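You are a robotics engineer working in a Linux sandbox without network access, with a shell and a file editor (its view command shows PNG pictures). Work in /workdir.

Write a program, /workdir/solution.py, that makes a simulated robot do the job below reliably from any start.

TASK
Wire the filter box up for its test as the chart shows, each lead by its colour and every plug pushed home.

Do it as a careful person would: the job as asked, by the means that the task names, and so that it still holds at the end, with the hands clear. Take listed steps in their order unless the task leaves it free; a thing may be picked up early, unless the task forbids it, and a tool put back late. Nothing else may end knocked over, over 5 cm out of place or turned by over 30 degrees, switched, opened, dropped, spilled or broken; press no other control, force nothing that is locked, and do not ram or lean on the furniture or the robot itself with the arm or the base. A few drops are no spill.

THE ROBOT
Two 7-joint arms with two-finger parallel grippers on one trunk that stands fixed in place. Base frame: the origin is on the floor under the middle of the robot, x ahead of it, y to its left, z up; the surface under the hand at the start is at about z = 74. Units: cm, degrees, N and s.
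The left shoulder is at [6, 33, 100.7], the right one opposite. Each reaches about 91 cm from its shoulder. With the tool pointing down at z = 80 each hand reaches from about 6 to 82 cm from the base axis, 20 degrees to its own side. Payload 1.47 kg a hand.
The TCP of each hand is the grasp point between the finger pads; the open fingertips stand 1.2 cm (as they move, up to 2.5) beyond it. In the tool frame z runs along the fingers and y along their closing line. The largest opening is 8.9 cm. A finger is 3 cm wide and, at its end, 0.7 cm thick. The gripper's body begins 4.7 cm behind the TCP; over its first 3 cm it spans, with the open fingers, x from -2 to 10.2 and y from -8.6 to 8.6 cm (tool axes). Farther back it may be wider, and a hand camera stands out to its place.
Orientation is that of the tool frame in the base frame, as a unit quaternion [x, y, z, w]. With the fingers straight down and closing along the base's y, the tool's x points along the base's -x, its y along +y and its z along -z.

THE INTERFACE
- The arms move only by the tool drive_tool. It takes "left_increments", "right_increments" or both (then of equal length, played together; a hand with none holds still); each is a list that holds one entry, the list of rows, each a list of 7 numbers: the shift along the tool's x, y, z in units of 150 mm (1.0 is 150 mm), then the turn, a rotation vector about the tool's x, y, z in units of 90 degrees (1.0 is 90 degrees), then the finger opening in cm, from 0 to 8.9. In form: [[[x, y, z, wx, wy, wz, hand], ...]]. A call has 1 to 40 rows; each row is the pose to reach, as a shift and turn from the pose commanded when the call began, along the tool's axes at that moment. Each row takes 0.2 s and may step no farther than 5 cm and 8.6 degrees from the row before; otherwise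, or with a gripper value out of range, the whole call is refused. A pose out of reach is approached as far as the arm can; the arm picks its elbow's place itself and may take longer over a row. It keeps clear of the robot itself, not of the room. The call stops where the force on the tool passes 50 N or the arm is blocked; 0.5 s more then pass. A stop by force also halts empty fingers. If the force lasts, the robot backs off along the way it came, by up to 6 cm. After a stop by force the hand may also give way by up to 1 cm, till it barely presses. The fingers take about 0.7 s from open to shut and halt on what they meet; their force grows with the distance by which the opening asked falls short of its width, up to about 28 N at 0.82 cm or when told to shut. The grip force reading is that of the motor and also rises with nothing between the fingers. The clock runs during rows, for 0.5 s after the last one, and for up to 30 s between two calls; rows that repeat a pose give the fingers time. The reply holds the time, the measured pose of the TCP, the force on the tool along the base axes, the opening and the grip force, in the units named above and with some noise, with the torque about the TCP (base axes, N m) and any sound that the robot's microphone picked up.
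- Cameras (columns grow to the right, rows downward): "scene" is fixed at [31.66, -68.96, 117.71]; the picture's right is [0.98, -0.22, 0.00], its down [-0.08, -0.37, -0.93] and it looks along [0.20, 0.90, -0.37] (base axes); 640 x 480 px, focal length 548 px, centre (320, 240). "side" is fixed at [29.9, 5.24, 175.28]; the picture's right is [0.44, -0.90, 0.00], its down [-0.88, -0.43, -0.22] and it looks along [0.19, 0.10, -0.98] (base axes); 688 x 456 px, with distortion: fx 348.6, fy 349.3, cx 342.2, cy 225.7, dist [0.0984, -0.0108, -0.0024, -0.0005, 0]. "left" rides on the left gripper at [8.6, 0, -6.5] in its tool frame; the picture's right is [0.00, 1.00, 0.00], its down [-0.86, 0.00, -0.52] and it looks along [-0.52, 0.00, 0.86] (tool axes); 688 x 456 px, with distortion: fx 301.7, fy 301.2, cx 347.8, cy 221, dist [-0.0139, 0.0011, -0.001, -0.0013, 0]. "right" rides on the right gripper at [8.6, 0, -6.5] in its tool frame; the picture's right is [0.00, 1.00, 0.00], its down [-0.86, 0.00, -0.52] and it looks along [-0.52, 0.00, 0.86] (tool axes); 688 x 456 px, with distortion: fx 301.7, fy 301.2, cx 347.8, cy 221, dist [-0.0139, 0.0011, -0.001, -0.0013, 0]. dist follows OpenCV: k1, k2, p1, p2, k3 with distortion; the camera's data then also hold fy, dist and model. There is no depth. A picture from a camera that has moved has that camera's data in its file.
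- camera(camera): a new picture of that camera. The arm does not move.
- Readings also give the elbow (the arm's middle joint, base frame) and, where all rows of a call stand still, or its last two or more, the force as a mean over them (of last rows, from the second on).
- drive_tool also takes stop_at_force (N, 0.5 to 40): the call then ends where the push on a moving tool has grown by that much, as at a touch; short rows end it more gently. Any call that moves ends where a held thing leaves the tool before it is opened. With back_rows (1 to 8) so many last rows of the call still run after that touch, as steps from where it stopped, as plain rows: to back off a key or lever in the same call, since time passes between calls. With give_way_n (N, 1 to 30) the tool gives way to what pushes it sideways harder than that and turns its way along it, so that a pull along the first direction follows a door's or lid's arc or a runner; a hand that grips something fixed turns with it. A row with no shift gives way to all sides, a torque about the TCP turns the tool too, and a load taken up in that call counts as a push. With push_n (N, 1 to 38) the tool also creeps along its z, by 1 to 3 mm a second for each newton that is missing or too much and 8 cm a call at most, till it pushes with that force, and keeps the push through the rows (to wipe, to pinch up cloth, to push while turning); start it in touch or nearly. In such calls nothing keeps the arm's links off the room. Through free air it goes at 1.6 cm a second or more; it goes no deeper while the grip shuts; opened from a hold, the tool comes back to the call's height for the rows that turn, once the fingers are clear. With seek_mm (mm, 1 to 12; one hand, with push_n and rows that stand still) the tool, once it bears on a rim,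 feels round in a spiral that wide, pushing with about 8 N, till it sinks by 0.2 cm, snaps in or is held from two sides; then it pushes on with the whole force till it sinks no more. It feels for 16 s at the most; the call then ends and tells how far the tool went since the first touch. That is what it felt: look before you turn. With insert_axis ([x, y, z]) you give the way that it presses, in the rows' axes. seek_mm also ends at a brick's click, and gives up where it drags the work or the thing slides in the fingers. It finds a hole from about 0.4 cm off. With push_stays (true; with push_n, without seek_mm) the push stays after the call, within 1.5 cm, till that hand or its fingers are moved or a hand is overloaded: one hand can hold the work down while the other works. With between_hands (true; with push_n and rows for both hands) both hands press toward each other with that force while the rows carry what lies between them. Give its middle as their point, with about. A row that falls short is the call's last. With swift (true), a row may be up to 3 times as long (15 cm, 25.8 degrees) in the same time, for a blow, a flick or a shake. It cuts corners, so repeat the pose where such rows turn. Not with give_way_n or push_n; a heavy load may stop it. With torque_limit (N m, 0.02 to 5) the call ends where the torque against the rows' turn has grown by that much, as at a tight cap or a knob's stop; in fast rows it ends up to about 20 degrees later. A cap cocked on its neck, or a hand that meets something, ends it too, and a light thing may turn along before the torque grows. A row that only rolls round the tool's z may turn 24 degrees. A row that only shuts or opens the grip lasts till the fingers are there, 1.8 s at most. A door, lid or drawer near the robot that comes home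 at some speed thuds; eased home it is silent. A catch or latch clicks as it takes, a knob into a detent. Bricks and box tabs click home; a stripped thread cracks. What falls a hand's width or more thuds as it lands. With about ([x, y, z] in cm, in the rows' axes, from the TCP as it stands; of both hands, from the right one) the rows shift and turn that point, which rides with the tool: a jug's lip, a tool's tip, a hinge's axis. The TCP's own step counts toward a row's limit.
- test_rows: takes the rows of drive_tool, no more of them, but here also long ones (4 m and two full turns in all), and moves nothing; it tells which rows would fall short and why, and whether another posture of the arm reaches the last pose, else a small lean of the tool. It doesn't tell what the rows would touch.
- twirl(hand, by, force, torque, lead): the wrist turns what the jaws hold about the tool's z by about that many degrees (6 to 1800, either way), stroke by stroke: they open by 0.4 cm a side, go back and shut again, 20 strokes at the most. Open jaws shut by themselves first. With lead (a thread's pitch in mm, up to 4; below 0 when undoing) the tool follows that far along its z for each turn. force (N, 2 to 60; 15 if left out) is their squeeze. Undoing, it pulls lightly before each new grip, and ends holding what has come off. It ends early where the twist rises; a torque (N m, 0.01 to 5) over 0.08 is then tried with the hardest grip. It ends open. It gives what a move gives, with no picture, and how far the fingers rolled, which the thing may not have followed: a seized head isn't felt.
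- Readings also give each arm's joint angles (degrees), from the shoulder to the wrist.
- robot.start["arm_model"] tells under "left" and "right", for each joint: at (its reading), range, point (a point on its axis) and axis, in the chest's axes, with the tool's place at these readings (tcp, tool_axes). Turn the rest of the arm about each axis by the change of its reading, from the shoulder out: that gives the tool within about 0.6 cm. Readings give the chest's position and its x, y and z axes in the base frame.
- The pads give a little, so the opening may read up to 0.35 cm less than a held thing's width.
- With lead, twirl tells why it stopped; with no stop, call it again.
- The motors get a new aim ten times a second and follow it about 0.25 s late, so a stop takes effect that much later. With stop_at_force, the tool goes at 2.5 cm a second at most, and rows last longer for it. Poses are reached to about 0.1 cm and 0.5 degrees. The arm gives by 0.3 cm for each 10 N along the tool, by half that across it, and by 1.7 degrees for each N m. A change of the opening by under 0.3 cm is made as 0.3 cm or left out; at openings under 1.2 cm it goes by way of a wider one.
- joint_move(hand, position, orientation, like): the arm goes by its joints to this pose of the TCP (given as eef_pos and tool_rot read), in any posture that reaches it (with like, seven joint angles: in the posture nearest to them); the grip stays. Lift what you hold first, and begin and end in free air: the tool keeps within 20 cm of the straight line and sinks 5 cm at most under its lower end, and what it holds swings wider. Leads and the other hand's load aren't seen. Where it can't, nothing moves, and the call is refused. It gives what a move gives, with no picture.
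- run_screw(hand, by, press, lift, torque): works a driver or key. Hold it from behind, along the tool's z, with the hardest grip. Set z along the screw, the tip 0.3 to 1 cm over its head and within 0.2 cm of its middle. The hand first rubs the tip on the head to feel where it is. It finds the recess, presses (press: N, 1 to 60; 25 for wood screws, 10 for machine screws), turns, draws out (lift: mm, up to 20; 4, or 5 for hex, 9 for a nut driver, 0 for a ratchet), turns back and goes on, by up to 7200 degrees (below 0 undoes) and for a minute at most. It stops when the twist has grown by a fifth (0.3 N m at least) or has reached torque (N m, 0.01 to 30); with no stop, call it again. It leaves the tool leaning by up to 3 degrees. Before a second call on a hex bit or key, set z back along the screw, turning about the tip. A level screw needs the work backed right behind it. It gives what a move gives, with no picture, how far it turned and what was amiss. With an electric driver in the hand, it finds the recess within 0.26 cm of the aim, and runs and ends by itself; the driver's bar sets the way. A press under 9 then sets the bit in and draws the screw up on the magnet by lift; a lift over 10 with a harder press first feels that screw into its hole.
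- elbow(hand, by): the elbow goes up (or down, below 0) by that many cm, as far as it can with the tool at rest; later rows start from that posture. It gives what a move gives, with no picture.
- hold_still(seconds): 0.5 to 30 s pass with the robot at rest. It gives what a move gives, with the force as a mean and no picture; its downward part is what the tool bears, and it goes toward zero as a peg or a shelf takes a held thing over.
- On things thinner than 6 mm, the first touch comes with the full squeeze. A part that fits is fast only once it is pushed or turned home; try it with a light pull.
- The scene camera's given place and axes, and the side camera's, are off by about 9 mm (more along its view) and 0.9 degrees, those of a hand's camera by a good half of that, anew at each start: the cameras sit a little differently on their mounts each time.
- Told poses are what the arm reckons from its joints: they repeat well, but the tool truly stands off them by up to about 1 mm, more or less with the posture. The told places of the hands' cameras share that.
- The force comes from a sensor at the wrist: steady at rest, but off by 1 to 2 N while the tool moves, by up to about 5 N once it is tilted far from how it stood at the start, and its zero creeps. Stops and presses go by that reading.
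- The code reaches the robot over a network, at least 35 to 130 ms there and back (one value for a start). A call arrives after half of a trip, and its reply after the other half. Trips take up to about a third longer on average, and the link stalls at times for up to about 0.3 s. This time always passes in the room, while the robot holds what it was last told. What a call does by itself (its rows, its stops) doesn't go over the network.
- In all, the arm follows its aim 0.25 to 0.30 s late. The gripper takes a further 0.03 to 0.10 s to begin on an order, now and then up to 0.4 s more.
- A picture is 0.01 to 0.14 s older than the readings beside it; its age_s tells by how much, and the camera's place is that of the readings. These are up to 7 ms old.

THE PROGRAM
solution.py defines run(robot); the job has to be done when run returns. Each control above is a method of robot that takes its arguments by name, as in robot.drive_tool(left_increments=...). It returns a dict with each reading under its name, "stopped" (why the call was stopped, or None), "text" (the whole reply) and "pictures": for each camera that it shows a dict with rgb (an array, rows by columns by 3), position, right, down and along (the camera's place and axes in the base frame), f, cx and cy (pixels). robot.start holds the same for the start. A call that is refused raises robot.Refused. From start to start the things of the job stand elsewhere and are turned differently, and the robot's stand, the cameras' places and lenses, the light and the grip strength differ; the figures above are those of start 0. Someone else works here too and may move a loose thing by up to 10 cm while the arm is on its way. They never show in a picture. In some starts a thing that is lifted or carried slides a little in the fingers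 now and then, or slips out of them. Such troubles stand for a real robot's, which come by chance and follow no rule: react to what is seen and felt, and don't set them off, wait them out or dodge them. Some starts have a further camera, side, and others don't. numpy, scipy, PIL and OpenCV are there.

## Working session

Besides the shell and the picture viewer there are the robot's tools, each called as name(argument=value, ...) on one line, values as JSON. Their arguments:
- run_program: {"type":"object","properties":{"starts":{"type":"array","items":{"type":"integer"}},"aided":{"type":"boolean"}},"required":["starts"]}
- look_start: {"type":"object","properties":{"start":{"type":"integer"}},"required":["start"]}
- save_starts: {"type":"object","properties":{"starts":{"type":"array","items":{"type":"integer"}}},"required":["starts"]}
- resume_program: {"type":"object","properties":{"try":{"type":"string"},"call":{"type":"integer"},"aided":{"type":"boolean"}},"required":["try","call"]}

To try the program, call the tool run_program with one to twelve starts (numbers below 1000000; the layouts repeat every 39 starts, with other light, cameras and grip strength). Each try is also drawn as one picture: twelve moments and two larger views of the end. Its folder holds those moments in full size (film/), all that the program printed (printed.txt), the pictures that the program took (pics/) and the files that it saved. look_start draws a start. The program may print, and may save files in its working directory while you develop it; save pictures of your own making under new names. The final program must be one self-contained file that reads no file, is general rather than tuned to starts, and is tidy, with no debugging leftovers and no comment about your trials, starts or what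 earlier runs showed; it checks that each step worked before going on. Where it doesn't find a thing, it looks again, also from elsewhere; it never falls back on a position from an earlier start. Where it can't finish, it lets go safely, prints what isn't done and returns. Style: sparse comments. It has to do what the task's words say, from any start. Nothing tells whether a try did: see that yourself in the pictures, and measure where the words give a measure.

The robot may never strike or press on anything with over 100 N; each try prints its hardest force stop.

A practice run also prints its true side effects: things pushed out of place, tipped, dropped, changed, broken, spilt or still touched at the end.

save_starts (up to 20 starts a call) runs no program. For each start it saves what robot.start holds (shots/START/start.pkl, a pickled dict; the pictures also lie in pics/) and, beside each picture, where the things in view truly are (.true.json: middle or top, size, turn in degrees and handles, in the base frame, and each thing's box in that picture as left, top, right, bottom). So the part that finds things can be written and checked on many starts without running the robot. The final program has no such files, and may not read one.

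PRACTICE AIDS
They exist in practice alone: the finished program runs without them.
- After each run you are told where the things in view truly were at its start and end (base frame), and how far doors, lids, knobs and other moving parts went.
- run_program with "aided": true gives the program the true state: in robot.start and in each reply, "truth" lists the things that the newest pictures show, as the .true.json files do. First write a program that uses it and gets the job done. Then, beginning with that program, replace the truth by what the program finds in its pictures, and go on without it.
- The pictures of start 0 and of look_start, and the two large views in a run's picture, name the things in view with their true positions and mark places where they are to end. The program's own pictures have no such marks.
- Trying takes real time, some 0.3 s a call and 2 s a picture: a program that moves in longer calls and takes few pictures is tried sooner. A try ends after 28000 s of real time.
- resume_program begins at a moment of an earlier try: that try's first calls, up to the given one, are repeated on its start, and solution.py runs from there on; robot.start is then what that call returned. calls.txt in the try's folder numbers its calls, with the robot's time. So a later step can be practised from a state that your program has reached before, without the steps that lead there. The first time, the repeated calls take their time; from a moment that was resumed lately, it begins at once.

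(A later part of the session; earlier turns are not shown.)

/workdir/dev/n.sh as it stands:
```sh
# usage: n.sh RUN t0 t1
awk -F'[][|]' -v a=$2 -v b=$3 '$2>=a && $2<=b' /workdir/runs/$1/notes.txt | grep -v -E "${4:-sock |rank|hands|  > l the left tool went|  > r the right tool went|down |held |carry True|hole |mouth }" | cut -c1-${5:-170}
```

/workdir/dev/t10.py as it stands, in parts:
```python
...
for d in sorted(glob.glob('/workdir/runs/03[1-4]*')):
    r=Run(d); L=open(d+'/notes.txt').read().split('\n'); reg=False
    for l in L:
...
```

```bash
cd /workdir; cat src/g_job.py
```

```text
# ---------------------------------------------------------------- the job

WALL_FROM_FILTER = 45.0
FOREARM_BULGE = 13.7
HAND_FROM_WALL = 15.5
HANDS_APART = 28.0
STAND_OFF = 5.0
LEAD_LENGTH = 41.0
ROUNDS = 34


def cable_curve(a, b):
    """A likely top view of a lead between two plugs."""
    t = np.linspace(0, 1, 40)[:, None]
    for handle in np.arange(2.0, 40.0):
        p, q, r, s = a.at(-3.8), a.at(-3.8 - handle), b.at(-3.8 - handle), b.at(-3.8)
        curve = ((1 - t) ** 3 * p + 3 * t * (1 - t) ** 2 * q + 3 * t * t * (1 - t) * r + t ** 3 * s)[:, :2]
        if np.linalg.norm(np.diff(curve, axis=0), axis=1).sum() > LEAD_LENGTH:
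            break
    return curve


class Job:
    def __init__(self, robot):
        readings = dict(robot.start)
        self.hands = {name: Hand(robot, name, readings) for name in ('left', 'right')}
        self.left, self.right = self.hands['left'], self.hands['right']
        self.left.arm.elbow_room = max(readings['left_elbow'][1], self.left.arm.point[0, 1])
        self.bench, self.wall = BENCH_GUESS, np.inf
        self.boxes, self.chart = {}, {}
        self.seated, self.unsure, self.stirred = set(), set(), set()
        self.loose = {colour: [] for colour in HUES}
        self.failures, self.precedence = Counter(), Counter()
        self.missed, self.awkward, self.last_seen = [], set(), {}
        self.active = self.right

    # ---- where things are

    @property
    def panel_x(self):
        return np.median([box.front[0] for box in self.boxes.values()])

    @property
    def right_limit(self):
        """How far left the right hand may go and still leave room for the other."""
        return self.wall - HAND_FROM_WALL - HANDS_APART

    def socket(self, key):
        return self.boxes[key[0]].socket(key[1])

    def home(self, key):
        return Plug(self.chart[key], self.socket(key), frame(self.boxes[key[0]].yaw))

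    def open_sockets(self, colour=None):
        return [key for key, wanted in self.chart.items() if key not in self.seated and colour in (None, wanted)]

    def free_labels(self, name):
        return [label for label in KINDS[name].sockets if (name, label) not in self.seated]

    def overlook(self, y, back=17.0, tilt=3.0):
        return Pose(np.array([self.panel_x - back, y, self.bench + TRAVEL_HEIGHT]), tool_axes(0, tilt))

    def make_room(self, hand, poses):
        """Move the other hand aside if it is near these poses."""
        other = self.left if hand is self.right else self.right
        nearest = max(other.side * pose.position[1] for pose in [hand.pose, *poses])
        if other.side * other.pose.position[1] - nearest < HANDS_APART:
            y = min(other.side * (nearest + HANDS_APART + 6), self.wall - HAND_FROM_WALL)
            x = max(self.panel_x - 15, 42) if self.boxes else other.pose.position[0]
            places = [Pose(np.array([x, y, other.high]), tool_axes(other.side * yaw, 5)) for yaw in (10, 30)]
            if not any(other.travel(place) for place in sorted(places, key=lambda place: max(other.cost([place]), 0.8))):
                raise Trouble('the %s hand cannot make room' % other.name)

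    def view_from(self, hand, pose, **options):
        if hand is self.right and pose.position[1] > self.right_limit + 1:
            return None
        self.make_room(hand, [pose])
        return hand.look() if hand.travel(pose, **options) else None

    # ---- getting to know the bench

    def search_boxes(self, view):
        for name in ('scope', 'filter', 'generator', 'supply'):
            if name in self.boxes:
                continue
            if name != 'supply':
                centre = np.array([view.place[0] + 36, view.place[1], self.bench + SOCKET_HEIGHT])
                box = find_box(view, name, centre, 42, 120, self.boxes.values())
            else:
                box = 'filter' in self.boxes and find_box(view, name, self.boxes['filter'].front + [-3, 18, 0],
                                                          24, 22, self.boxes.values())
            if box:
                self.boxes[name] = box
                note('found', name, box.front.round(1), round(box.yaw))  #D
        if 'filter' in self.boxes:
            self.place_wall(doubt=1.5)

    def place_wall(self, doubt=0.0):
        self.wall = self.boxes['filter'].front[1] + WALL_FROM_FILTER
        self.left.arm.elbow_room = max(self.wall - FOREARM_BULGE - doubt, self.left.arm.point[0, 1] + 1)

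    def find_boxes(self):
        y = min(self.right.pose.position[1], self.left.pose.position[1] - HANDS_APART - 1)
        for x, aside, z, tilt in ((36, 0, 26, 17), (44, 8, 22, 20), (33, -8, 22, 22), (42, 16, 26, 12)):
            pose = Pose(np.array([x, y + aside, self.bench + z]), tool_axes(0, tilt))
            view = self.view_from(self.right, pose, opening=8.9)
            if view:
                self.search_boxes(view)
            if len(set(self.boxes) - {'supply'}) == 3:
                break
        for back, aside, tilt in ((14, 5, 12), (16, 10, 20), (12, 0, 8), (22, 14, 16)):
            if len(self.boxes) == len(KINDS) or 'filter' not in self.boxes:
                break
            view = self.view_from(self.left, self.overlook(self.boxes['filter'].front[1] + aside, back, tilt), opening=8.9)
            if view:
                self.search_boxes(view)
        return len(self.boxes) == len(KINDS)

    def view_panels(self):
        views = []
        front = min(box.front[0] for box in self.boxes.values())
        middles = self.boxes['filter'].front[1] + 1, self.boxes['generator'].socket('OUT')[1] + 2
        for hand, middle in zip((self.left, self.right), middles):
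            stands = ((0, 10, 0, 13, 22), (0, 20, 0, 13, 13), (32, 20, 0, 13, 12), (-4, 8, -10, 11, 14),
                      (0, 36, 0, 11, 11), (5, 16, 15, 13, 12))
            for k, (yaw, tilt, roll, back, height) in enumerate(stands):
                pose = Pose(np.array([front - back, middle - hand.side * yaw / 5, self.bench + height]),
                            tool_axes(hand.side * yaw, tilt, hand.side * roll))
                view = self.view_from(hand, pose, opening=8.9, direct=k > 0)
                if view:
                    views.append((hand.name, view))
        return views

    def calibrate_cameras(self, views):
        """Fit the cameras' mounts and the boxes' places to the pictures; tells whether they agree."""
        mounts = {name: hand.mount for name, hand in self.hands.items()}
        for rough in (True, False):
            # While places are rough, a socket could be taken for its neighbour, so only whole rows count.
            shown = [(hand, view, find_box(view, name, box.front, 9, box.kind.width + 9, ()) if rough else box)
                     for hand, view in views for name, box in self.boxes.items()]
            sightings = [(hand, view, box.name, label, pixel) for hand, view, box in shown if box
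                         for label, pixel in ring_pixels(view, box, box.kind.sockets, 2.5).items()]
            if len(sightings) < 12:
                return False
            misses = calibrate(sightings, self.boxes, mounts)
            calibrate([s for s, miss in zip(sightings, misses) if miss < 3], self.boxes, mounts)
        note('cal', len(sightings), np.percentile(misses, [50, 90, 100]).round(2), mounts)  #D
        good = [sighting for sighting, miss in zip(sightings, misses) if miss < 3]
        if (len(good) < 0.85 * len(sightings) or {s[2] for s in good} != set(KINDS)
                or any(len({s[1] for s in good if s[0] == name}) < 4 for name in self.hands)):
            return False
        self.bench = self.boxes['filter'].front[2] - SOCKET_HEIGHT
        self.place_wall()
        for name, hand in self.hands.items():
            strip = grid(np.array([self.panel_x - 10, hand.pose.position[1], self.bench]), heading(90), heading(0), 40, 14, 0.5)
            hand.white = np.median(np.concatenate([view.sample(view.rgb, strip)[view.shows(strip)]
                                                   for side, view in views if side == name]), 0)
            hand.mount, hand.high = mounts[name], self.bench + TRAVEL_HEIGHT
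        supply = self.boxes['supply']
        supply.yaw = np.median([panel_yaw(view, supply, supply.front, 0, 30) for _, view in views[:5]])
        note_boxes(self)  #D
        return True

    def take_bearings(self):
        for _ in range(3):
            self.boxes = {}
            if self.find_boxes() and self.calibrate_cameras(self.view_panels()):
                return
        raise Trouble('the instruments could not be located')

    def find_chart(self):
        middle = self.boxes['filter'].front[1] - 7
        for hand, back, aside, height, tilt in ((self.right, 14, -2, 38, 40), (self.right, 8, -4, 36, 36),
                                                (self.left, 12, 2, 36, 40), (self.left, 18, -2, 40, 44)):
            pose = Pose(np.array([self.panel_x - back, middle + aside, self.bench + height]), tool_axes(0, tilt))
            view = self.view_from(hand, pose, opening=8.9)
            self.chart = view and read_chart(view, self.boxes)
            note('chart', self.chart)  #D
            if self.chart:
                return
        self.chart = {}
        raise Trouble('the chart could not be read')

    def hidden(self, view):
        return view.covered([box.corners(0.3) for box in self.boxes.values()]
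                            + [self.home(key).part(BODY * 1.25) for key in self.seated])

    def note_plugs(self, view, centre, depth, width, least=0.75):
        """Bring the list of loose plugs up to date with an area of a picture."""
        hidden = self.hidden(view)
        centre = np.r_[centre[:2], self.bench + PLUG_HALF]
        for colour in HUES:
            wanted = len(self.open_sockets(colour))
            found = find_plugs(view, colour, centre, depth, width, hidden, least) if wanted else []
            found = [plug for plug in found if self.on_bench(plug.middle)]
            found.sort(key=lambda plug: -plug.match)
            for plug in self.loose[colour]:
                if any(np.linalg.norm(plug.middle - other.middle) < 2 for other in found):
                    continue
                within = np.all(np.abs(plug.middle - centre)[:2] < [depth / 2, width / 2])
                if within and view.sees(plug.part(BODY), 20):
                    plug = fit_plug([view], plug, (0.5, 0.5, 0, 8, 0))
                if plug.match > 0.55:
                    found.append(plug)
            self.loose[colour] = found[:wanted]
        note_loose(self)  #D

    def on_bench(self, point):
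        return (min(box.distance(point) for box in self.boxes.values()) > 0.5
                and self.boxes['generator'].front[1] - 30 < point[1] < self.wall)

    def in_sight(self, view, key):
        """Whether a socket, with or without a plug in it, shows well in a picture."""
        points = self.socket(key) + BODY * 1.2 @ frame(self.boxes[key[0]].yaw).T
        return abs(points[0, 1] - view.place[1]) < 24 and view.sees(points)

    def sight_seat(self, view, key):
        """The plug in a socket as a picture shows it, and how far it is from home."""
        home = self.home(key)
        seen = fit_plug([view], home, (0.8, 0.3, 0.1, 0, 0))
        gap, aside, _ = (home.face - seen.face) @ home.axes
        seen.match *= abs(aside) < 0.8
        return seen, gap

    def follow_boxes(self, view, carried=None):
        """Find again a box that has neither its free sockets nor its plugs where they were."""
        for name, box in self.boxes.items():
            free = self.free_labels(name)
            expected = [label for label in free if self.in_sight(view, (name, label))]
            if len(ring_pixels(view, box, expected, 2.0)) == len(expected):
                continue
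            keys = [key for key in self.chart if key[0] == name and key != carried and self.in_sight(view, key)]
            if any(seen.match > 0.65 and abs(gap) < 1 for seen, gap in (self.sight_seat(view, key) for key in keys)):
                continue
            others = [other for other in self.boxes.values() if other is not box]
            found = find_box(view, name, box.front, 24, box.kind.width + 20, others, free)
            note('lost box', name, expected, found and found.front)  #D
            if found and measure_box(view, found, free) and np.linalg.norm(found.front - box.front) > 1.0:
                box.front, box.yaw = found.front, found.yaw
                note('BOX MOVED')  #D
                note_boxes(self, name)  #D

    def note_sockets(self, view):
        """Check in a picture which plugs stand in their sockets."""
        for key in self.chart:
            if not self.in_sight(view, key):
                continue
            if ring_pixels(view, self.boxes[key[0]], [key[1]], 2.0):
                if key in self.seated:  #D
                    note('GONE', key)  #D
                self.seated.discard(key)
                self.unsure.discard(key)
                continue
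            seen, gap = self.sight_seat(view, key)
            note_socket(key, key in self.seated, seen.match, gap, seen.face[1] - self.socket(key)[1])  #D
            if seen.match > 0.65 and gap < 2 and (key not in self.seated or gap > 0.7):
                self.seated.discard(key)
                self.unsure.add(key)

    def take_stock(self, hand, pose, least=0.75):
        view = self.view_from(hand, pose, opening=max(OPEN, hand.opening))
        if view:
            self.follow_boxes(view)
            self.note_sockets(view)
            self.note_plugs(view, np.array([self.panel_x - 17, view.place[1]]), 34, 64, least)
        return view

    def survey(self):
        """Look over the bench, from more places and less strictly as long as a plug is missing."""
        places = ((self.right, -30, 17), (self.left, 4, 17), (self.left, 18, 22), (self.left, -8, 10),
                  (self.left, -6, 25), (self.right, -20, 10), (self.right, -42, 14), (self.right, -26, 25))
        for k, (hand, aside, back) in enumerate(places):
            self.take_stock(hand, self.overlook(self.boxes['filter'].front[1] + aside, back), 0.75 if k < 2 else 0.62)
            if k and (self.unsure or self.all_found()):
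                return

    def all_found(self):
        return all(len(self.loose[colour]) == len(self.open_sockets(colour)) for colour in HUES)

    # ---- choosing

    def study_leads(self):
        """Where leads cross, the upper end goes first, which undoes a twist; linked ends go before the free ones."""
        filter_y = self.boxes['filter'].front[1]
        views = [self.take_stock(hand, self.overlook(filter_y + aside, back, tilt))
                 for hand, aside in ((self.right, -28), (self.left, 2)) for back, tilt in ((21, -18), (17, 3))]
        if not self.all_found():
            self.survey()
        keys = dict(self.pairs())
        for upper, lower, linked in crossed_ends([view for view in views if view], self.loose, self.bench):
            note('crossed', keys[upper], keys[lower], linked)  #D
< truncated lines 292-478 >
... stop_at_force=5)

    def regrip(self, hand, colour, behind):
        """Shift the fingers, loosened round a plug on the bench, to a firm grip; returns as sight_grip does."""
        flat = Plug(colour, (self.bench + PLUG_HALF) * UP, frame(0))
        for _ in range(2):
            hand.stay(2, opening=OPEN)
            view = hand.look()
            guesses = [self.between_fingers(hand, flat, behind + slid) for slid in (0, -1.2, 1.2)]
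            seen = max((fit_plug([view], guess, (1.0, 0.5, 0, 15, 0), held=True) for guess in guesses),
                       key=lambda plug: plug.match)
            ahead, aside, _ = (seen.face - guesses[0].face) @ guesses[0].axes
            note_plug('regrip %.1f %.1f' % (behind + ahead, aside), seen)  #D
            yaw = guesses[0].yaw + np.clip(wrap(seen.yaw - guesses[0].yaw), -15, 15)
            pose = tip_pose(seen.at(-GRIP_BEHIND_FACE), tool_axes(yaw))
            if seen.match < 0.6 or abs(aside) > 1.6 or not -1.5 < behind + ahead < 7 or not self.clear_of_boxes(pose):
                return None
            hand.move(pose, step=0.4, stop_at_force=6)
            hand.shut()
            behind = GRIP_BEHIND_FACE + (pose.position - hand.pose.position) @ heading(yaw)
            held = self.sight_grip(hand, flat, behind)
            if held:
                return held
        return None

    @staticmethod
    def in_tool(hand, plug):
        position, axes = hand.pose
        return Plug(plug.colour, (plug.face - position) @ axes, axes.T @ plug.axes, plug.match)

    @staticmethod
    def in_room(hand, held):
        position, axes = hand.pose
        return Plug(held.colour, position + axes @ held.face, axes @ held.axes, held.match)

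    def check_hold(self, hand, held, view):
        """The plug's place in the fingers as the picture shows it."""
        seen = fit_plug([view], self.in_room(hand, held), (0, 0.3, 0.4, 0, 6), held=True)
        note_plug('held %s' % (self.in_tool(hand, seen).face - held.face).round(2), seen)  #D
        return self.in_tool(hand, seen) if seen.match > 0.4 else held

    # ---- plugging in

    def holding_pose(self, held, face, yaw):
        """The tool's pose that puts the held plug's face there, pointing level along yaw."""
        natural = np.degrees(np.arctan2(held.axes[2, 0], -held.axes[0, 0]))
        axes = tool_axes(yaw, np.clip(natural, TILT - 3, TILT + 17))
        tip = held.at(pin_length(held.colour))
        return Pose(face + pin_length(held.colour) * heading(yaw) - axes @ tip, axes)

    def carry(self, hand, pose):
        """Take the held plug to a pose, over the seated ones; gives up where its lead pulls or something is met."""
        level = self.bench + SOCKET_HEIGHT + 5
        done = hand.move(raised(hand.pose, level), raised(pose, level), pose, step=1.5, stop_at_force=7)
        note('carry', done, hand.force, hand.width)  #D
        return done and hand.width > PLUG_HALF

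    def sight_socket(self, view, key):
        """Correct a box's place by its socket's hole, seen between the fingers."""
        box, socket = self.boxes[key[0]], self.socket(key)
        holes = find_rings(view, box.kind, socket, box.yaw, 1.3, 1.2, step=0.04, radius=0.48, least=0.75)
        if not holes:
            note('no hole')  #D
            return False
        ahead, aside, _ = (view.hit(holes[0][1], socket[2]) - socket) @ frame(box.yaw)
        note('hole %.2f %.2f score %.2f' % (ahead, aside, holes[0][0]))  #D
        box.front += aside * heading(box.yaw + 90) + (ahead - np.clip(ahead, -0.15, 0.15)) * heading(box.yaw)
        return True

    def insert(self, hand, held, key):
        """Carry the held plug to its socket and push it in; tells whether it can be let go there."""
        box, label = self.boxes[key[0]], key[1]

        def before(gap):
            return self.holding_pose(held, box.socket(label) - gap * heading(box.yaw), box.yaw)

        def stand():
            # A camera that sits off the middle sees the socket between the fingers only from a little aside.
            return shifted(before(STAND_OFF), 0.42 * hand.mount[0] * heading(box.yaw + 90))

        measured = []
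        for aside in (-3.5, 3.5, 0.0):
            if not self.carry(hand, stand()):
                return False
            view = hand.look()
            held = self.check_hold(hand, held, view)
            if self.sight_socket(view, key) or label in measured:
                break
            if not aside or not self.carry(hand, shifted(before(STAND_OFF), [0, aside * hand.side, 9])):
                return False
            view = hand.look()
            self.follow_boxes(view, key)
            measured = measure_box(view, box, self.free_labels(box.name))
            note('high look', measured)  #D
            note_boxes(self, box.name)  #D
        depth = self.push(hand, before(0), heading(box.yaw), pin_length(held.colour))
        if 'snap' in hand.heard:
            box.front += (self.in_room(hand, held).face - box.socket(label)) * [1, 1, 0]
            self.seated.add(key)
        elif depth < 0.35 and hand.move(shifted(hand.pose, -3 * heading(box.yaw)), step=0.3, stop_at_force=3):
            return False
        else:
            # Drawing back a plug that sticks would drag its box along, so it is left to be gripped afresh.
            self.unsure.add(key)
            note('left in', key)  #D
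        return True

    def push(self, hand, seat, ahead, pin):
        """Push straight or, where the pin meets the rim, feeling for the hole; returns how deep it is in."""
        def depth():
            return (hand.pose.position - seat.position) @ ahead + pin

        def off():  #D
            return ((hand.pose.position - seat.position) @ np.array([ahead, np.cross(UP, ahead), UP]).T).round(2)  #D

        hand.move(shifted(seat, -(pin + 0.6) * ahead), step=0.5, stop_at_force=8)
        hand.heard = ''
        rest = hand.force  #D
        free = hand.move(shifted(seat, -(pin - 0.45) * ahead), step=0.12, stop_at_force=5)
        note('mouth', free, round(depth(), 2), off(), (hand.force - rest).round(1))  #D
        for feeling in (False, True) if free or depth() > 0.3 else (True, False):
            if hand.width < PLUG_HALF or 'snap' in hand.heard or depth() > pin + 0.2:
                break
            if feeling:
                hand.stay(3, push_n=18, seek_mm=6, insert_axis=(ahead @ hand.pose.axes).tolist())
            else:
                hand.move(shifted(hand.pose, (pin - depth() + 3.5) * ahead), step=0.15, stop_at_force=24)
            note('seek' if feeling else 'push', round(depth(), 2), off(), (hand.force - rest).round(1), hand.heard)  #D
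        return depth()

    def put_back(self, hand, pose):
        self.carry(hand, shifted(pose, 2.5 * UP))
        self.lower(hand, pose.position[2])
        note('put back', (hand.pose.position - pose.position).round(2))  #D

    @staticmethod
    def let_go(hand):
        hand.stay(2, opening=float(np.clip(hand.width + 1.2, OPEN, 8.9)))
        hand.move(shifted(hand.pose, -6.5 * hand.pose.axes[:, 2]), step=2.0)

    def rise(self, hand):
        """Lift the hand from among the leads; one that has caught on a finger pad is tipped off."""
        for _ in range(2):
            if hand.move(raised(hand.pose, hand.high), step=0.5, stop_at_force=4) or not hand.readings['stopped']:
                return
            note('caught', hand.pose.position, hand.force)  #D
            slack = raised(shifted(hand.pose, -2 * UP), self.bench + 14)
            self.make_room(hand, [shifted(slack, aside * heading(90)) for aside in (-14, 14)])
            hand.move(slack, *(Pose(slack.position, tool_axes(0, 5, roll)) for roll in (48, -48, 0)),
                      opening=8.9, stop_at_force=10)

    def press_home(self, key):
        """Grip a plug that stands in its socket and push it as far as it goes."""
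        grip = Grip(0, self.seat_pose(key, 0.7), self.boxes[key[0]].yaw, OPEN, GRIP_BEHIND_FACE, False, True)
        route = self.route(grip)
        hand = self.active = self.choose_hand(route) or self.active
        self.make_room(hand, route)
        if not hand.travel(route[0], route[1:], opening=OPEN, direct=hand.near(route[0], 10)):
            return
        seen, gap = self.sight_seat(hand.look(), key)
        note_plug('press gap %.2f' % gap, seen)  #D
        if seen.match < 0.5 or gap > 0.7:
            self.seated.discard(key)
        grip = grip._replace(pose=shifted(self.seat_pose(key, 0.3), (seen.face - self.socket(key)) * [1, 1, 0]))
        if seen.match > 0.5 and self.close_on(hand, grip):
            hand.heard, start = '', hand.pose
            if abs(hand.width - 2 * PLUG_HALF) < 0.2:
                hand.move(shifted(start, (gap + 3) * heading(grip.yaw)), step=0.15, stop_at_force=24)
                note('pressed', (hand.pose.position - start.position).round(2), hand.heard, hand.force)  #D
                if 'snap' in hand.heard or gap < 0.35:
                    self.seated.add(key)
            self.let_go(hand)

    def connect(self, plug, key):
        """One try at a plug: into its socket or, if it lies badly, out into the open."""
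        grips = self.best_grips(self.surroundings(plug, []))
        choices = ((self.choose_hand(self.route(grip, goal)), grip, goal) for goal in (key, None) for grip in grips[:4])
        hand, grip, goal = next((choice for choice in choices if choice[0]), (None, None, None))
        if hand is None:
            return
        self.active, self.stirred = hand, set(self.seated)
        note('==', key, plug.colour, plug.face.round(1), round(plug.yaw), hand.name, goal)  #D
        around = self.inspect(hand, plug, self.route(grip, goal))
        if around is None:
            return
        for grip in self.best_grips(around):
            if hand.arm.path_cost(hand.joints[None], [hand.pose, *self.route(grip)])[0] < 6:
                break
        else:
            return
        note_grip(around, grip)  #D
        place = self.open_place(around, grip, key, 0 if goal else -np.clip(grip.yaw, -35, 35))
        if not self.close_on(hand, grip, place):
            self.missed.append(grip)
            return
        held = None
        if grip.firm and goal and key not in self.awkward:
            held = self.sight_grip(hand, around.plug, grip.behind)
        if held is None:
            self.awkward.discard(key)
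            self.missed.append(grip)
            self.shift_to(hand, around, place)
            if goal and 0.12 < hand.width < 2 * PLUG_HALF + 0.3:
                held = self.regrip(hand, plug.colour, grip.behind)
        taken = hand.pose
        if held and self.insert(hand, held, key):
            self.loose[plug.colour].remove(around.plug)
        elif held and hand.width > PLUG_HALF:
            self.awkward.add(key)
            self.put_back(hand, taken)
        self.let_go(hand)

    def draw_out(self, key, place):
        """For a plug that hangs, hides or defies the grip: pinch its lead near that place and draw it into the open."""
        colour = self.chart[key]
        spot = Plug(colour, [min(place[0], self.panel_x - 3), place[1], self.bench + PLUG_HALF], frame(0))
        hand = self.active = self.choose_hand([tip_pose(spot.at(-6) + z * UP, tool_axes(0)) for z in (8, 0)]) or self.active
        self.stirred = set(self.seated)
        views = [self.view_from(hand, Pose(spot.face + [-back, aside, 19], tool_axes(0, 0)), opening=8.9)
                 for back, aside in ((3, -8), (12, 0), (3, 8))]
        shunned = [grip.pose.position for grip in self.missed if not grip.behind]
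        shunned += [self.home(other).at(-back) for other in self.seated if self.chart[other] == colour for back in (5, 9, 13)]
        around = self.surroundings(spot, [view for view in views if view])
        grip = next((grip for grip in around.cord_grips(shunned) if self.clear_of_boxes(grip.pose)), None)
        note('draw out', key, spot.face.round(1), hand.name, grip and (grip.pose.position.round(1), grip.yaw))  #D
        if grip is None:
            return
        note_grip(around, grip._replace(cost=grip.cost + 0.3))  #D
        route = self.route(grip)
        self.make_room(hand, route)
        if hand.travel(route[0], route[1:], opening=grip.opening) and self.close_on(hand, grip):
            pull = [-9 if grip.pose.position[0] > self.panel_x - 21 else 9, 0, 0.3]
            hand.move(Pose(grip.pose.position + pull, tool_axes(grip.yaw / 2)), step=0.5, stop_at_force=6)
            note('drawn', (hand.pose.position - grip.pose.position).round(1), hand.width, hand.force)  #D
            self.let_go(hand)
        else:
            self.missed.append(grip)

    def attend(self, plug, key):
        """One go at a socket, whose plug may be missing; returns where to look afterwards."""
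        failures = self.failures[key]
        if plug is None:
            self.draw_out(key, self.socket(key) if failures % 2 else self.last_seen.get(key, self.socket(key)))
        elif failures % 4 == 3:
            self.draw_out(key, plug.face)
        else:
            self.connect(plug, key)
        self.rise(self.active)
        if key in self.seated:
            return self.active.pose.position[1]
        note('NOT YET', key)  #D
        self.failures[key] += 1
        return (plug.middle if plug else self.active.pose.position)[1] + (0, 7, -7, 0)[failures % 4]

    def wire(self):
        self.study_leads()
        for _ in range(ROUNDS):
            if not self.unsure and not self.pairs():
                if not self.open_sockets():
                    # Handling the other leads can work a plug loose, so each gets a last push.
                    for key in sorted(self.stirred, key=lambda key: self.socket(key)[1]):
                        self.press_home(key)
                    self.stirred = set()
                self.survey()
            if not self.open_sockets():
                return
            self.last_seen.update((key, plug.face) for plug, key in self.pairs())
            if self.unsure:
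                self.press_home(self.unsure.pop())
                y = self.active.pose.position[1]
            else:
                y = self.attend(*(self.ranked()[0] if self.pairs() else (None, self.open_sockets()[0])))
            self.take_stock(self.active, self.overlook(y))

    def withdraw(self):
        for hand in self.hands.values():
            if hand.opening < PLUG_HALF:
                self.lower(hand, self.bench + PLUG_HALF + FINGER_REACH)
                self.let_go(hand)
            hand.move(raised(hand.pose, hand.high))


def run(robot):
    job = Job(robot)
    try:
        job.take_bearings()
        job.find_chart()
        job.wire()
    except (Trouble, robot.Refused) as trouble:
        print('Stopped:', trouble)
    job.withdraw()
    missing = ['%s %s' % key for key in job.open_sockets()] if job.chart else ['all']
    if missing:
        print('Not plugged in:', ', '.join(missing))
```

```bash
cd /workdir; bash dev/n.sh 035_start2023 0 375 'xxxx' 200 | head -150
```

```text
[1|0] found scope [60.7  5.7 78.2] 0
[1|0] found filter [60.7 23.3 78.2] 0
[1|0] found generator [ 60.8 -12.3  78.2] 0
[1|0] found supply [58.2 35.9 78.2] 0
[8|2] travel left [45. 18. 86.] as is 112.3 best 0.4 [   9.05  -16.78   18.41  138.64  -16.05   48.   -110.98]
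[16|3] travel left [47. 25. 88.] as is 101.3 best 0.2 [-104.23   34.97  118.03  135.4   -27.52   55.06 -154.2 ]
[37|12] cal 72 [0.72 1.55 2.67] {'left': array([-0.08,  0.1 ,  0.93,  0.53, -0.05, -0.41]), 'right': array([ 0.21,  0.61, -0.1 ,  0.09, -0.08,  0.02])}
[37|12] box scope [62.04  6.22 78.07] 0.2 
[37|12] box filter [61.97 24.24 78.07] 0.3 
[37|12] box generator [ 62.05 -12.3   78.07] -0.3 
[37|12] box supply [59.33 37.23 78.07] 1.8 
[46|13] chart {('generator', 'SYNC'): 'blue', ('generator', 'OUT'): 'green', ('scope', 'TRIG'): 'blue', ('scope', 'CH A'): 'yellow', ('filter', 'IN'): 'green', ('filter', 'OUT'): 'yellow', ('filter', 
[49|14] loose g(56,-1,3) g(56,7,4) b(54,-13,26)
[52|15] loose y(59,21,-6) y(58,14,-7) g(56,-1,3) g(56,7,4) b(58,-20,26) b(54,-13,26)
[56|16] loose r(54,36,0) r(54,29,0) y(59,21,-8) y(58,13,-7) g(56,-1,3) g(56,7,4) b(58,-20,26) b(54,-13,26)
[59|17] loose r(54,29,0) r(54,36,0) y(58,21,-8) y(58,13,-8) g(56,6,3) g(56,-1,3) b(58,-20,26) b(54,-13,26)
[59|17] rank [(('generator', 'OUT'), 0.0, 0.08), (('generator', 'SYNC'), 0.0, 0.12), (('scope', 'CH A'), 0.0, 0.13)]
[59|17] hands [(1.7, 'left'), (0.0, 'right')]
[59|17] == ('generator', 'OUT') green [56.  -0.8 74.6] 3 right ('generator', 'OUT')
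[65|18] loose r(54,29,0) r(54,36,0) y(58,21,-8) y(58,13,-8) g(56,-1,3) g(56,6,3) b(58,-20,26) b(54,-13,26)
[65|18] hover [56.08 -0.71 74.57] y3 p0.0 m0.92 
[65|18] grip c0.0 turn 0 open 2.8 behind 1.9 screened 0 firm 1
[71|18] down [-0.04  0.02  0.  ] [ 1.1 -0.6  0.4]
[72|19] shut w1.40 [-2.    0.21  2.96] behind 2.06 [56.22 -0.41 74.54] y3 p-1.0 m0.88 
[80|19] carry True [ 0.9 -0.5  0.3] 1.4
[80|20] held [ 0.   -0.17  0.01] [57.07 -8.49 78.03] y0 p0.2 m0.87 
[80|20] hole -0.05 -0.13 score 0.88
[85|20] mouth True 0.38 [-1.02 -0.02 -0.07] [-2.6 -0.8 -0.3]
[89|20] push 1.61 [ 0.21  0.06 -0.08] [-1.6 -0.9 -0.7] heard: snap
[97|21] sock ('generator', 'OUT') True m0.89 gap 0.25 aside -0.02
[97|21] loose r(54,29,0) r(54,36,0) y(59,20,-7) y(58,13,-6) g(56,7,20) b(57,-20,26) b(54,-14,25)
[97|21] rank [(('generator', 'SYNC'), 0.0, 0.1), (('scope', 'TRIG'), 0.03, 0.12), (('scope', 'CH A'), 0.0, 0.13)]
[97|21] hands [(inf, 'left'), (0.2, 'right')]
[97|21] == ('generator', 'SYNC') blue [ 57.4 -19.9  74.6] 26 right ('generator', 'SYNC')
[97|21] travel right [ 55. -21.  85.] as is 101.5 best 0.2 [ 106.28  -41.15  -81.23  122.05  -48.65   57.47 -159.8 ]
[103|22] loose r(54,29,0) r(54,36,0) y(59,20,-7) y(58,13,-6) g(56,7,20) b(57,-20,26) b(54,-13,27)
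[103|22] hover [ 57.48 -19.81  74.57] y26 p0.0 m0.94 
[103|22] grip c0.0 turn 0 open 2.8 behind 1.9 screened 0 firm 1
[108|22] down [ 0.06 -0.04 -0.04] [ 1.  -0.2  0.5]
[110|23] shut w1.40 [-1.87  0.06  2.89] behind 1.92 [ 57.53 -19.79  74.55] y26 p-0.9 m0.90 
[117|23] carry True [ 1.  -0.7  0.6] 1.4
[117|24] held [-0.02 -0.07 -0.07] [ 57.19 -15.45  78.11] y0 p0.7 m0.86 
[117|24] hole -0.14 -0.02 score 0.89
[121|24] mouth True 0.28 [-1.12 -0.02  0.05] [-3.2 -1.   1.2]
[125|24] push 1.41 [ 0.01  0.   -0.01] [-0.5 -0.7 -0.6] heard: snap
[134|25] sock ('generator', 'SYNC') True m0.86 gap 0.15 aside -0.01
[134|25] loose r(54,29,0) r(54,36,0) y(58,13,-7) y(59,20,-7) g(56,7,20) b(56,-12,-3)
[134|25] rank [(('scope', 'TRIG'), 0.2, 0.29), (('scope', 'CH A'), 0.0, 0.3), (('filter', '9V'), 0.0, 0.35)]
[134|25] hands [(1.9, 'left'), (0.1, 'right')]
[134|25] == ('scope', 'TRIG') blue [ 56.5 -12.5  74.6] -4 right ('scope', 'TRIG')
[134|25] travel right [ 54. -12.  85.] as is 2.6 best 0.1 [  62.      2.09  -36.57  120.58   -8.58   44.94 -145.22]
[138|26] loose r(54,29,0) r(54,36,0) y(58,13,-7) y(59,20,-7) g(56,7,20) b(56,-13,-4)
[138|26] hover [ 56.41 -12.54  74.57] y-4 p0.0 m0.93 
[138|26] grip c0.1 turn 0 open 2.4 behind 2.3 screened 0 firm 1
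[144|26] down [-0.01  0.02 -0.05] [ 0.5 -0.3  0.2]
[146|27] shut w1.40 [-2.35 -0.01  2.98] behind 2.41 [ 56.5  -12.54  74.53] y-4 p-1.4 m0.84 
[155|27] carry True [ 0.5 -0.4  0.4] 1.4
[155|28] held [0.   0.02 0.01] [57.07  0.64 78.19] y0 p-0.1 m0.84 
[155|28] hole -0.08 -0.17 score 0.95
[160|28] mouth True 0.36 [-1.04 -0.03 -0.05] [-3.4 -0.9  1.2]
[163|28] push 1.44 [ 0.04 -0.   -0.01] [-1.7 -0.1  0.1] heard: snap
[172|29] sock ('generator', 'SYNC') True m0.90 gap 0.13 aside -0.01
[172|29] sock ('scope', 'TRIG') True m0.89 gap 0.08 aside -0.00
[172|29] loose r(54,29,0) r(54,36,0) y(59,20,-7) y(58,13,-7) g(56,7,19)
[172|29] rank [(('scope', 'CH A'), 0.0, 0.13), (('filter', '9V'), 0.0, 0.18), (('supply', '9V'), 0.0, 0.2)]
[172|29] hands [(0.4, 'left'), (2.3, 'right')]
[172|29] == ('scope', 'CH A') yellow [57.7 13.3 74.6] -7 left ('scope', 'CH A')
[176|29] travel left [55. 14. 85.] as is 1.9 best 0.1 [ -57.57   18.55   85.68  119.13  -31.56   48.73 -142.66]
[179|30] loose r(54,29,0) r(54,36,0) y(58,13,-7) y(59,20,-7) g(56,7,19)
[179|30] hover [57.88 13.43 74.57] y-7 p0.0 m0.94 
[179|30] grip c0.0 turn 0 open 2.8 behind 1.9 screened 0 firm 1
[184|30] down [-0.    0.01  0.01] [-0.1  0.   0.2]
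[186|31] shut w1.40 [-2.26  0.1   2.99] behind 2.32 [58.32 13.48 74.57] y-7 p0.2 m0.78 
[191|31] carry True [ 0.4 -0.4 -0.2] 1.4
[191|32] held [ 0.01 -0.05  0.04] [56.99 11.46 78.  ] y0 p-0.3 m0.78 
[191|32] hole 0.34 0.15 score 0.94
[196|32] mouth True 0.42 [-0.98  0.01  0.02] [ 0.5 -0.1  0. ]
[200|32] push 1.85 [ 0.45 -0.01 -0.05] [-0.5  0.1 -1. ] heard: snap
[209|33] sock ('generator', 'OUT') True m0.89 gap 0.13 aside 0.07
[209|33] sock ('scope', 'CH A') True m0.90 gap 0.69 aside -0.03
[209|33] loose r(54,29,0) r(54,36,-1) y(58,21,-6) g(56,7,18)
[209|33] rank [(('filter', '9V'), 0.0, 0.14), (('supply', '9V'), 0.0, 0.16), (('filter', 'OUT'), 0.0, 0.21)]
[209|33] hands [(0.0, 'left')]
[209|33] == ('filter', '9V') red [53.9 28.8 74.6] -1 left ('filter', '9V')
[213|34] loose r(54,29,-1) r(54,36,-1) y(58,21,-6) g(56,7,18)
[213|34] hover [54.19 28.66 74.57] y-1 p0.0 m0.94 
[213|34] grip c0.0 turn 0 open 2.8 behind 1.9 screened 0 firm 1
[218|34] down [ 0.   -0.05 -0.03] [ 0.1 -0.4  0.7]
[220|35] shut w1.40 [-2.27  0.05  2.97] behind 2.33 [54.61 28.67 74.56] y-1 p-0.3 m0.82 
[225|35] carry True [-0.1 -0.4  0.2] 1.4
[225|36] held [ 0.01 -0.04  0.02] [57.01 28.93 78.07] y0 p0.2 m0.83 
[225|36] hole 0.65 -0.10 score 0.88
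[230|36] mouth False 0.15 [-0.85 -0.08 -0.01] [0.2 0.4 0.3]
[235|36]   > l the left tool went since the first touch: [0.88, 0.05, 0.19] / stopped in row 3 (left hand): it sank and bears again, or is held from two sides; the commanded pose is now the measured o
[235|36] seek 1.28 [ 0.28 -0.02  0.19] [-1.3  0.3  1. ] heard: snap
[244|37] sock ('scope', 'CH A') True m0.89 gap 0.57 aside -0.08
[244|37] sock ('filter', '9V') True m0.89 gap 0.41 aside 0.03
[244|37] loose r(54,36,0) y(59,20,-8) g(56,7,20)
[244|37] rank [(('supply', '9V'), 0.0, 0.1), (('filter', 'OUT'), 0.0, 0.1), (('filter', 'IN'), 0.08, 0.97)]
[244|37] hands [(0.0, 'left')]
[244|37] == ('supply', '9V') red [54.1 35.9 74.6] 0 left ('supply', '9V')
[248|38] loose r(54,36,0) y(59,20,-8) g(56,7,20)
[248|38] hover [54.42 35.89 74.57] y0 p0.0 m0.94 
[248|38] grip c0.0 turn 0 open 2.8 behind 1.9 screened 0 firm 1
[253|38] down [ 0.09  0.07 -0.02] [-0.8 -0.2  1.5]
[255|39] shut w1.40 [-2.13  0.    2.95] behind 2.19 [54.79 35.94 74.57] y0 p-0.1 m0.83 
[259|39] carry True [ 0.3 -0.1  0.3] 1.4
[259|40] held [-0.02 -0.   -0.08] [54.3  37.05 78.09] y1 p0.5 m0.84 
[259|40] hole 0.68 -0.13 score 0.88
[264|40] mouth False 0.16 [-0.84 -0.04  0.06] [-1.   0.5  0.5]
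[268|40]   > l the left tool went since the first touch: [0.94, 0.04, 0.2] / stopped in row 3 (left hand): it sank and bears again, or is held from two sides; the commanded pose is now the measured on
[268|40] seek 1.28 [ 0.28 -0.02  0.25] [-1.7  0.   0.6] heard: snap
[277|41] sock ('supply', '9V') True m0.84 gap 0.47 aside -0.07
[277|41] loose y(59,20,-7) g(56,7,21)
[277|41] rank [(('filter', 'OUT'), 0.0, 0.13), (('filter', 'IN'), 0.08, 1.01)]
[277|41] hands [(0.1, 'left'), (108.2, 'right')]
[277|41] == ('filter', 'OUT') yellow [58.5 20.3 74.6] -8 left ('filter', 'OUT')
[281|42] loose y(59,20,-7) g(56,7,21)
[281|42] hover [58.83 20.44 74.57] y-7 p0.0 m0.95 
[288|44] solid [58.57 20.45 74.76] y-7 p-3.4 m0.91 
[288|44] grip c0.0 turn 0 open 2.8 behind 1.9 screened 0 firm 1
[293|44] down [-0.03 -0.05 -0.05] [-0.2 -0.6  0.8]
[295|45] shut w1.40 [-2.26  0.    2.77] behind 2.26 [58.9  20.39 74.79] y-6 p-1.4 m0.78 
[301|45] carry True [ 0.2 -0.4  0.3] 1.4
[301|46] held [ 0.   -0.02  0.02] [57.58 24.03 78.08] y0 p0.9 m0.80 
[301|46] hole 0.20 0.00 score 0.97
[304|46] mouth False -0.34 [-1.74 -0.03  0.03] [ 0.  -0.3  0. ]
[308|46]   > l the left tool went since the first touch: [1.44, -0.02, 0.31] / stopped in row 3 (left hand): it sank and bears again, or is held from two sides; the commanded pose is now the measured 
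[308|46] seek 1.12 [-0.28 -0.05  0.33] [-1.7 -0.7 -0.3] heard: snap
[318|47] sock ('scope', 'CH A') True m0.87 gap 0.66 aside -0.07
[318|47] sock ('filter', 'OUT') True m0.88 gap 0.26 aside 0.02
[318|47] sock ('supply', '9V') True m0.89 gap 0.45 aside 0.09
[318|47] loose g(56,7,20)
[318|47] rank [(('filter', 'IN'), 0.07, 0.13)]
[318|47] hands [(0.1, 'left'), (6.1, 'right')]
[318|47] == ('filter', 'IN') green [55.7  6.7 74.6] 20 left ('filter', 'IN')
[318|47] travel left [53.  6. 85.] as is 2.0 best 0.1 [ -28.18   22.11   70.38  108.83  -39.19   61.23 -101.73]
[323|48] loose g(56,7,19)
[323|48] hover [56.05  6.81 74.57] y19 p0.0 m0.94 
[323|48] grip c0.0 turn 0 open 2.8 behind 1.9 screened 0 firm 1
[327|48] down [ 0.08 -0.04 -0.01] [0.4 0.  1.5]
[329|49] shut w1.40 [-2.15  0.03  2.97] behind 2.22 [56.41  6.87 74.57] y19 p0.1 m0.85 
[339|49] carry True [ 0.1 -0.5  0.1] 1.4
[339|50] held [0.01 0.02 0.03] [57.17 19.26 77.99] y0 p-0.3 m0.84 
[339|50] hole 0.44 0.05 score 0.96
[344|50] mouth True 0.34 [-1.06  0.    0.01] [-0.5 -0.2 -0.5]
[348|50] push 1.7 [ 0.3  -0.04 -0.  ] [-1.4  0.1 -1. ] heard: snap
[356|51] sock ('scope', 'TRIG') True m0.89 gap 0.67 aside -0.10
[356|51] sock ('filter', 'IN') True m0.86 gap 0.74 aside -0.03
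[356|51] sock ('supply', '9V') True m0.88 gap 0.44 aside 0.16
```

```bash
cd /workdir; sed -n 290,480p src/g_job.py
```

```text
        for upper, lower, linked in crossed_ends([view for view in views if view], self.loose, self.bench):
            note('crossed', keys[upper], keys[lower], linked)  #D
            self.precedence[keys[upper], keys[lower]] = 4.0 if linked else 0.4
            for plug in self.loose[upper.colour] + self.loose[lower.colour]:
                if linked and plug not in (upper, lower):
                    self.precedence[keys[lower], keys[plug]] += 1.0

    def pairs(self):
        """Each loose plug with its socket, such that a lead's ends do not cross."""
        pairs = []
        for colour, plugs in self.loose.items():
            keys = sorted(self.open_sockets(colour), key=lambda key: self.socket(key)[1])
            if len(plugs) == 1 and keys:
                keys = [min(keys, key=lambda key: abs(self.socket(key)[1] - plugs[0].middle[1]))]
            pairs += zip(sorted(plugs, key=lambda plug: plug.at(-6)[1]), keys)
        return pairs

    def ranked(self):
        """The pairs, best first: in the order that leaves the fewest cables lying over plugs yet to be taken."""
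        pairs = self.pairs()
        covers = {}
        for colour in HUES:
            own = [k for k, (plug, _) in enumerate(pairs) if plug.colour == colour]
            fixed = [self.home(key) for key in self.seated if self.chart[key] == colour]
            for count in range(len(own) + 1):
                for done in itertools.combinations(own, count):
                    ends = fixed + [self.home(pairs[k][1]) if k in done else pairs[k][0] for k in own]
                    risk = np.zeros(len(pairs))
                    if len(ends) == 2 and (fixed or done):
                        curve = cable_curve(*ends)
                        gaps = np.array([np.linalg.norm(curve - plug.middle[:2], axis=1).min() for plug, _ in pairs])
                        risk = np.exp(-(gaps / 3.2) ** 2) * [plug.colour != colour for plug, _ in pairs]
                    covers[colour, done] = risk
        best = {frozenset(range(len(pairs))): 0.0}

        def step_cost(done, k):
            early = sum(self.precedence[key, pairs[k][1]] for j, (_, key) in enumerate(pairs) if j not in done)
            return early + sum(covers[colour, tuple(j for j in sorted(done) if pairs[j][0].colour == colour)][k]
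                               for colour in HUES)

        def rest(done):
            if done not in best:
                best[done] = min(step_cost(done, k) + rest(done | {k}) for k in range(len(pairs)) if k not in done)
            return best[done]

        def total(k):
            plug, key = pairs[k]
            nearness = abs(plug.middle[1] - self.active.pose.position[1]) / 300
            return step_cost(frozenset(), k) + rest(frozenset([k])) + nearness + 0.15 * self.failures[key] ** 3

        note('rank', [(pairs[k][1], round(step_cost(frozenset(), k), 2), round(total(k), 2)) for k in sorted(range(len(pairs)), key=total)][:3])  #D
        return [pairs[k] for k in sorted(range(len(pairs)), key=total)]

    def clear_of_boxes(self, pose):
        points = np.r_[block(*pose, (-2, 4, 10.2), (-6.3, 0, 6.3), (-7.7, -4.7)),
                       block(*pose, (-3.8, 3.8), (-5, 0, 5), (-14, -11, -8)),
                       block(*pose, (-1.5, 1.5), (-2.6, 2.6), (-1, FINGER_REACH))]
        return min(box.distance(points).min() for box in self.boxes.values()) > 0.6

    def seat_pose(self, key, gap=0.0):
        home = self.home(key)
        return tip_pose(home.at(-GRIP_BEHIND_FACE - gap), tool_axes(home.yaw))

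    def route(self, grip, key=None):
        """The main poses for taking a plug and, given a socket, for leaving it there."""
        poses = [shifted(grip.pose, 8 * UP), grip.pose, shifted(grip.pose, 6 * UP)]
        if key:
            poses += [shifted(self.seat_pose(key, STAND_OFF), 2.5 * UP), self.seat_pose(key, -2),
                      shifted(self.seat_pose(key, 3), 6 * UP), self.overlook(self.socket(key)[1])]
        return poses

    def choose_hand(self, route):
        options = []
        for hand in self.hands.values():
            across = max(-hand.side * pose.position[1] for pose in route)
            if hand is self.left or across < self.right_limit:
                options.append((hand.cost(route) + max(across, 0) / 10 + 0.3 * (hand is not self.active), hand.name))
        note('hands', [(round(c, 1), h) for c, h in options])  #D
        return self.hands[min(options)[1]] if min(options)[0] < 7 else None

    def surroundings(self, plug, views):
        others = [other for plugs in self.loose.values() for other in plugs if other is not plug]
        return Surroundings(plug, others + [self.home(key) for key in self.seated], views, self.bench,
                            {self.chart[key] for key in self.seated}, self.boxes['filter'])

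    def best_grips(self, around):
        """For each heading of the fingers, the best grip that keeps clear of the boxes."""
        best = {}
        for grip in around.grips(self.missed)[:1500]:
            if grip.yaw not in best and self.clear_of_boxes(grip.pose):
                best[grip.yaw] = grip
        return list(best.values())

    # ---- taking a plug

    def inspect(self, hand, plug, route):
        """Look at a plug from just above; returns its surroundings, or None if it is not there."""
        self.make_room(hand, route)
        if not hand.travel(route[0], route[1:], opening=OPEN):
            return None
        views = [hand.look()]
        self.follow_boxes(views[0])
        self.note_plugs(views[0], plug.middle, 14, 14)
        seen = min(self.loose[plug.colour], key=lambda other: np.linalg.norm(other.middle - plug.middle), default=None)
        note_plug('hover', seen)  #D
        if seen is None or np.linalg.norm(seen.middle - plug.middle) > 2 or abs(wrap(seen.yaw - plug.yaw)) > 20:
            return None
        around = self.surroundings(seen, views)
        if not any(grip.firm and grip.cost < 0.5 for grip in self.best_grips(around)):
            hover = hand.pose
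            for aside in (-8, 8):
                place = np.array([min(seen.middle[0] + 3, self.panel_x - 3), seen.middle[1] + aside, self.bench + 19])
                views.append(self.view_from(hand, Pose(place, tool_axes(np.clip(seen.yaw, -15, 15), 0))))
            if not hand.travel(hover, route[1:]):
                return None
            views = [view for view in views if view]
            solid = fit_plug([view for view in views if view.sees(seen.part(BODY))], seen, (1, 1, 1, 10, 15))
            note_plug('solid', solid)  #D
            if solid.match > 0.7 and len(views) > 1:
                self.loose[plug.colour][self.loose[plug.colour].index(seen)] = seen = solid
            around = self.surroundings(seen, views)
        return around

    def close_on(self, hand, grip, side=None):
        """Lower the fingers to a grip and shut them; tells whether they hold something."""
        back = -6 * grip.pose.axes[:, 2]
        if grip.screened:
            # Coming shut from the side, the fingers push the lead away; between them it would catch on a pad.
            level = max(self.bench + 2.0 + FINGER_REACH * np.cos(np.radians(TILT)), grip.pose.position[2] + 1)
            hand.move(shifted(raised(side, level), back), opening=0.0)
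            hand.move(raised(side, level), raised(grip.pose, level), step=0.45, stop_at_force=6)
            note('part', (hand.pose.position - grip.pose.position).round(2), hand.force)  #D
            hand.stay(2, opening=grip.opening)
        else:
            hand.move(shifted(grip.pose, back), opening=grip.opening)
        hand.move(grip.pose, step=0.45, stop_at_force=6)
        note('down', (hand.pose.position - grip.pose.position).round(2), hand.force)  #D
        if hand.near(grip.pose, 0.3):
            hand.shut()
            if hand.width > 0.12:
                return True
            hand.stay(2, opening=grip.opening)
        hand.move(shifted(hand.pose, back), step=1.5)
        return False

    @staticmethod
    def between_fingers(hand, plug, behind):
        """That plug brought into line with the fingers, its face that far ahead of their middle."""
        position, axes = hand.pose
        yaw = np.degrees(np.arctan2(-axes[0, 1], axes[1, 1]))
        face = position + FINGER_REACH * axes[:, 2] + behind * heading(yaw)
        return Plug(plug.colour, np.r_[face[:2], plug.face[2]], frame(yaw, plug.pitch))

    def sight_grip(self, hand, plug, behind):
        """Where the gripped plug is in the tool's frame, or None if the grip is not one to plug in with."""
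        view, expected = hand.look(), self.between_fingers(hand, plug, behind)
        seen = fit_plug([view], expected, (1.0, 0.3, 0, 0, 5), held=True)
        held = self.in_tool(hand, seen)
        behind += (seen.face - expected.face) @ expected.axes[:, 0]
        note_plug('shut w%.2f %s behind %.2f' % (hand.width, held.face.round(2), behind), seen)  #D
        square = abs(hand.width - 2 * PLUG_HALF) < 0.2 and 1.6 < behind < 2.9 and -22 < seen.pitch < 9
        if not square or seen.match < 0.45 or overlaid(view, seen):
            return None
        if seen.match > 0.75:
            # A gripped plug is midway between the fingers, which shows the camera's remaining error.
            hand.mount = hand.mount - [0.7 * held.face[1], 0, 0, 0, 0, 0]
        return held

    def open_place(self, around, grip, key, turn):
        """The tool's pose with the plug shifted to an open place on the bench."""
        for shift in around.shifts(grip, self.socket(key) - 11 * heading(0)):
            moved = Plug(around.plug.colour, around.plug.face + shift, frame(around.plug.yaw + turn))
            pose = Pose(grip.pose.position + shift, frame(turn) @ grip.pose.axes)
            room = min(box.distance(np.array([moved.face, moved.at(-4)])).min() for box in self.boxes.values())
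            if room > 2.5 and moved.middle[0] > self.panel_x - 25 and self.clear_of_boxes(pose):
                return pose
        return grip.pose

    def shift_to(self, hand, around, pose):
        """From under a lead the gripped plug is slid, not lifted."""
        lift = (2.2 if around.open_above() else 0.2) * UP
        start = hand.pose  #D
        hand.move(shifted(hand.pose, lift), shifted(pose, lift), step=0.5, stop_at_force=7)
        note('drag', (hand.pose.position - start.position).round(1), lift[2], hand.force)  #D
        self.lower(hand, pose.position[2])

    @staticmethod
    def lower(hand, z):
        hand.move(shifted(hand.pose, (z - hand.pose.position[2]) * UP), step=0.45, stop_at_force=5)

    def regrip(self, hand, colour, behind):
```

```bash
cd /workdir; grep -h -E "left in" runs/*/notes.txt | head; echo ---; grep -E "mouth|seek|push|left in|press" runs/034_start2016/notes.txt | cut -c1-200 | head -40; echo ---; for f in runs/0[23]*/notes.txt; do grep -H -A1 "press gap" $f | grep -E "press" | paste - - | awk -v f=$f '{ if ($4+0>0.3 || $0 ~ /snap/) print }' | sed 's/runs\///g; s/\/notes.txt//g' | cut -c1-210; done | grep -v 035_start2023 | head -60
```

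```text
---
[82|20] mouth True 0.38 [-1.02 -0.03 -0.07] [-1.4 -1.4 -0.8]
[86|20] push 1.66 [ 0.26 -0.07 -0.07] [-2.4 -1.6  0.7] heard: snap
[115|24] mouth False 0.23 [-1.17 -0.06 -0.04] [-1.  -1.1 -1.2]
[119|24] seek 1.49 [ 0.09 -0.09  0.04] [-0.9 -0.5 -1.3] heard: snap
[170|31] mouth True 0.28 [-1.12 -0.06 -0.08] [-3.4  0.6  0.8]
[173|31] push 1.37 [-0.03 -0.04 -0.03] [-4.   1.1  1.6] heard: snap
[204|35] mouth False 0.16 [-0.84  0.02 -0.02] [-1.6  0.  -0.8]
[215|35] seek 1.27 [0.27 0.07 0.35] [-0.7 -0.4 -1.5] heard: snap
[245|39] mouth True 0.29 [-0.71 -0.05 -0.05] [-3.7  0.2  2. ]
[248|39] push 1.08 [ 0.08 -0.07 -0.01] [-4.   2.   2.2] heard: snap
[282|43] mouth True 0.47 [-0.93 -0.    0.01] [ 0.1  0.2 -0.5]
[286|43] push 1.8 [ 0.4   0.08 -0.34] [-0.7  0.3 -0.5] 
[303|43] seek 1.79 [ 0.39  0.06 -0.07] [-8.8  9.1 -7.6] 
[910|129] mouth True 0.36 [-1.04 -0.02 -0.07] [-2.2  0.  -1.8]
[914|129] push 1.66 [ 0.26 -0.05 -0.09] [-2.1  0.7 -0.1] heard: snap
---
031_start1197:[508|68] press gap 0.34 [ 52.16 -25.64  78.25] y2 p0.0 m0.81 	031_start1197:[523|69] press gap 0.06 [ 52.13 -18.65  78.21] y2 p0.0 m0.81 
033_start2006:[541|74] press gap 0.41 [62.07  1.56 78.17] y0 p0.0 m0.90 	033_start2006:[559|75] press gap 0.01 [62.23  9.15 78.16] y0 p0.0 m0.92 
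```

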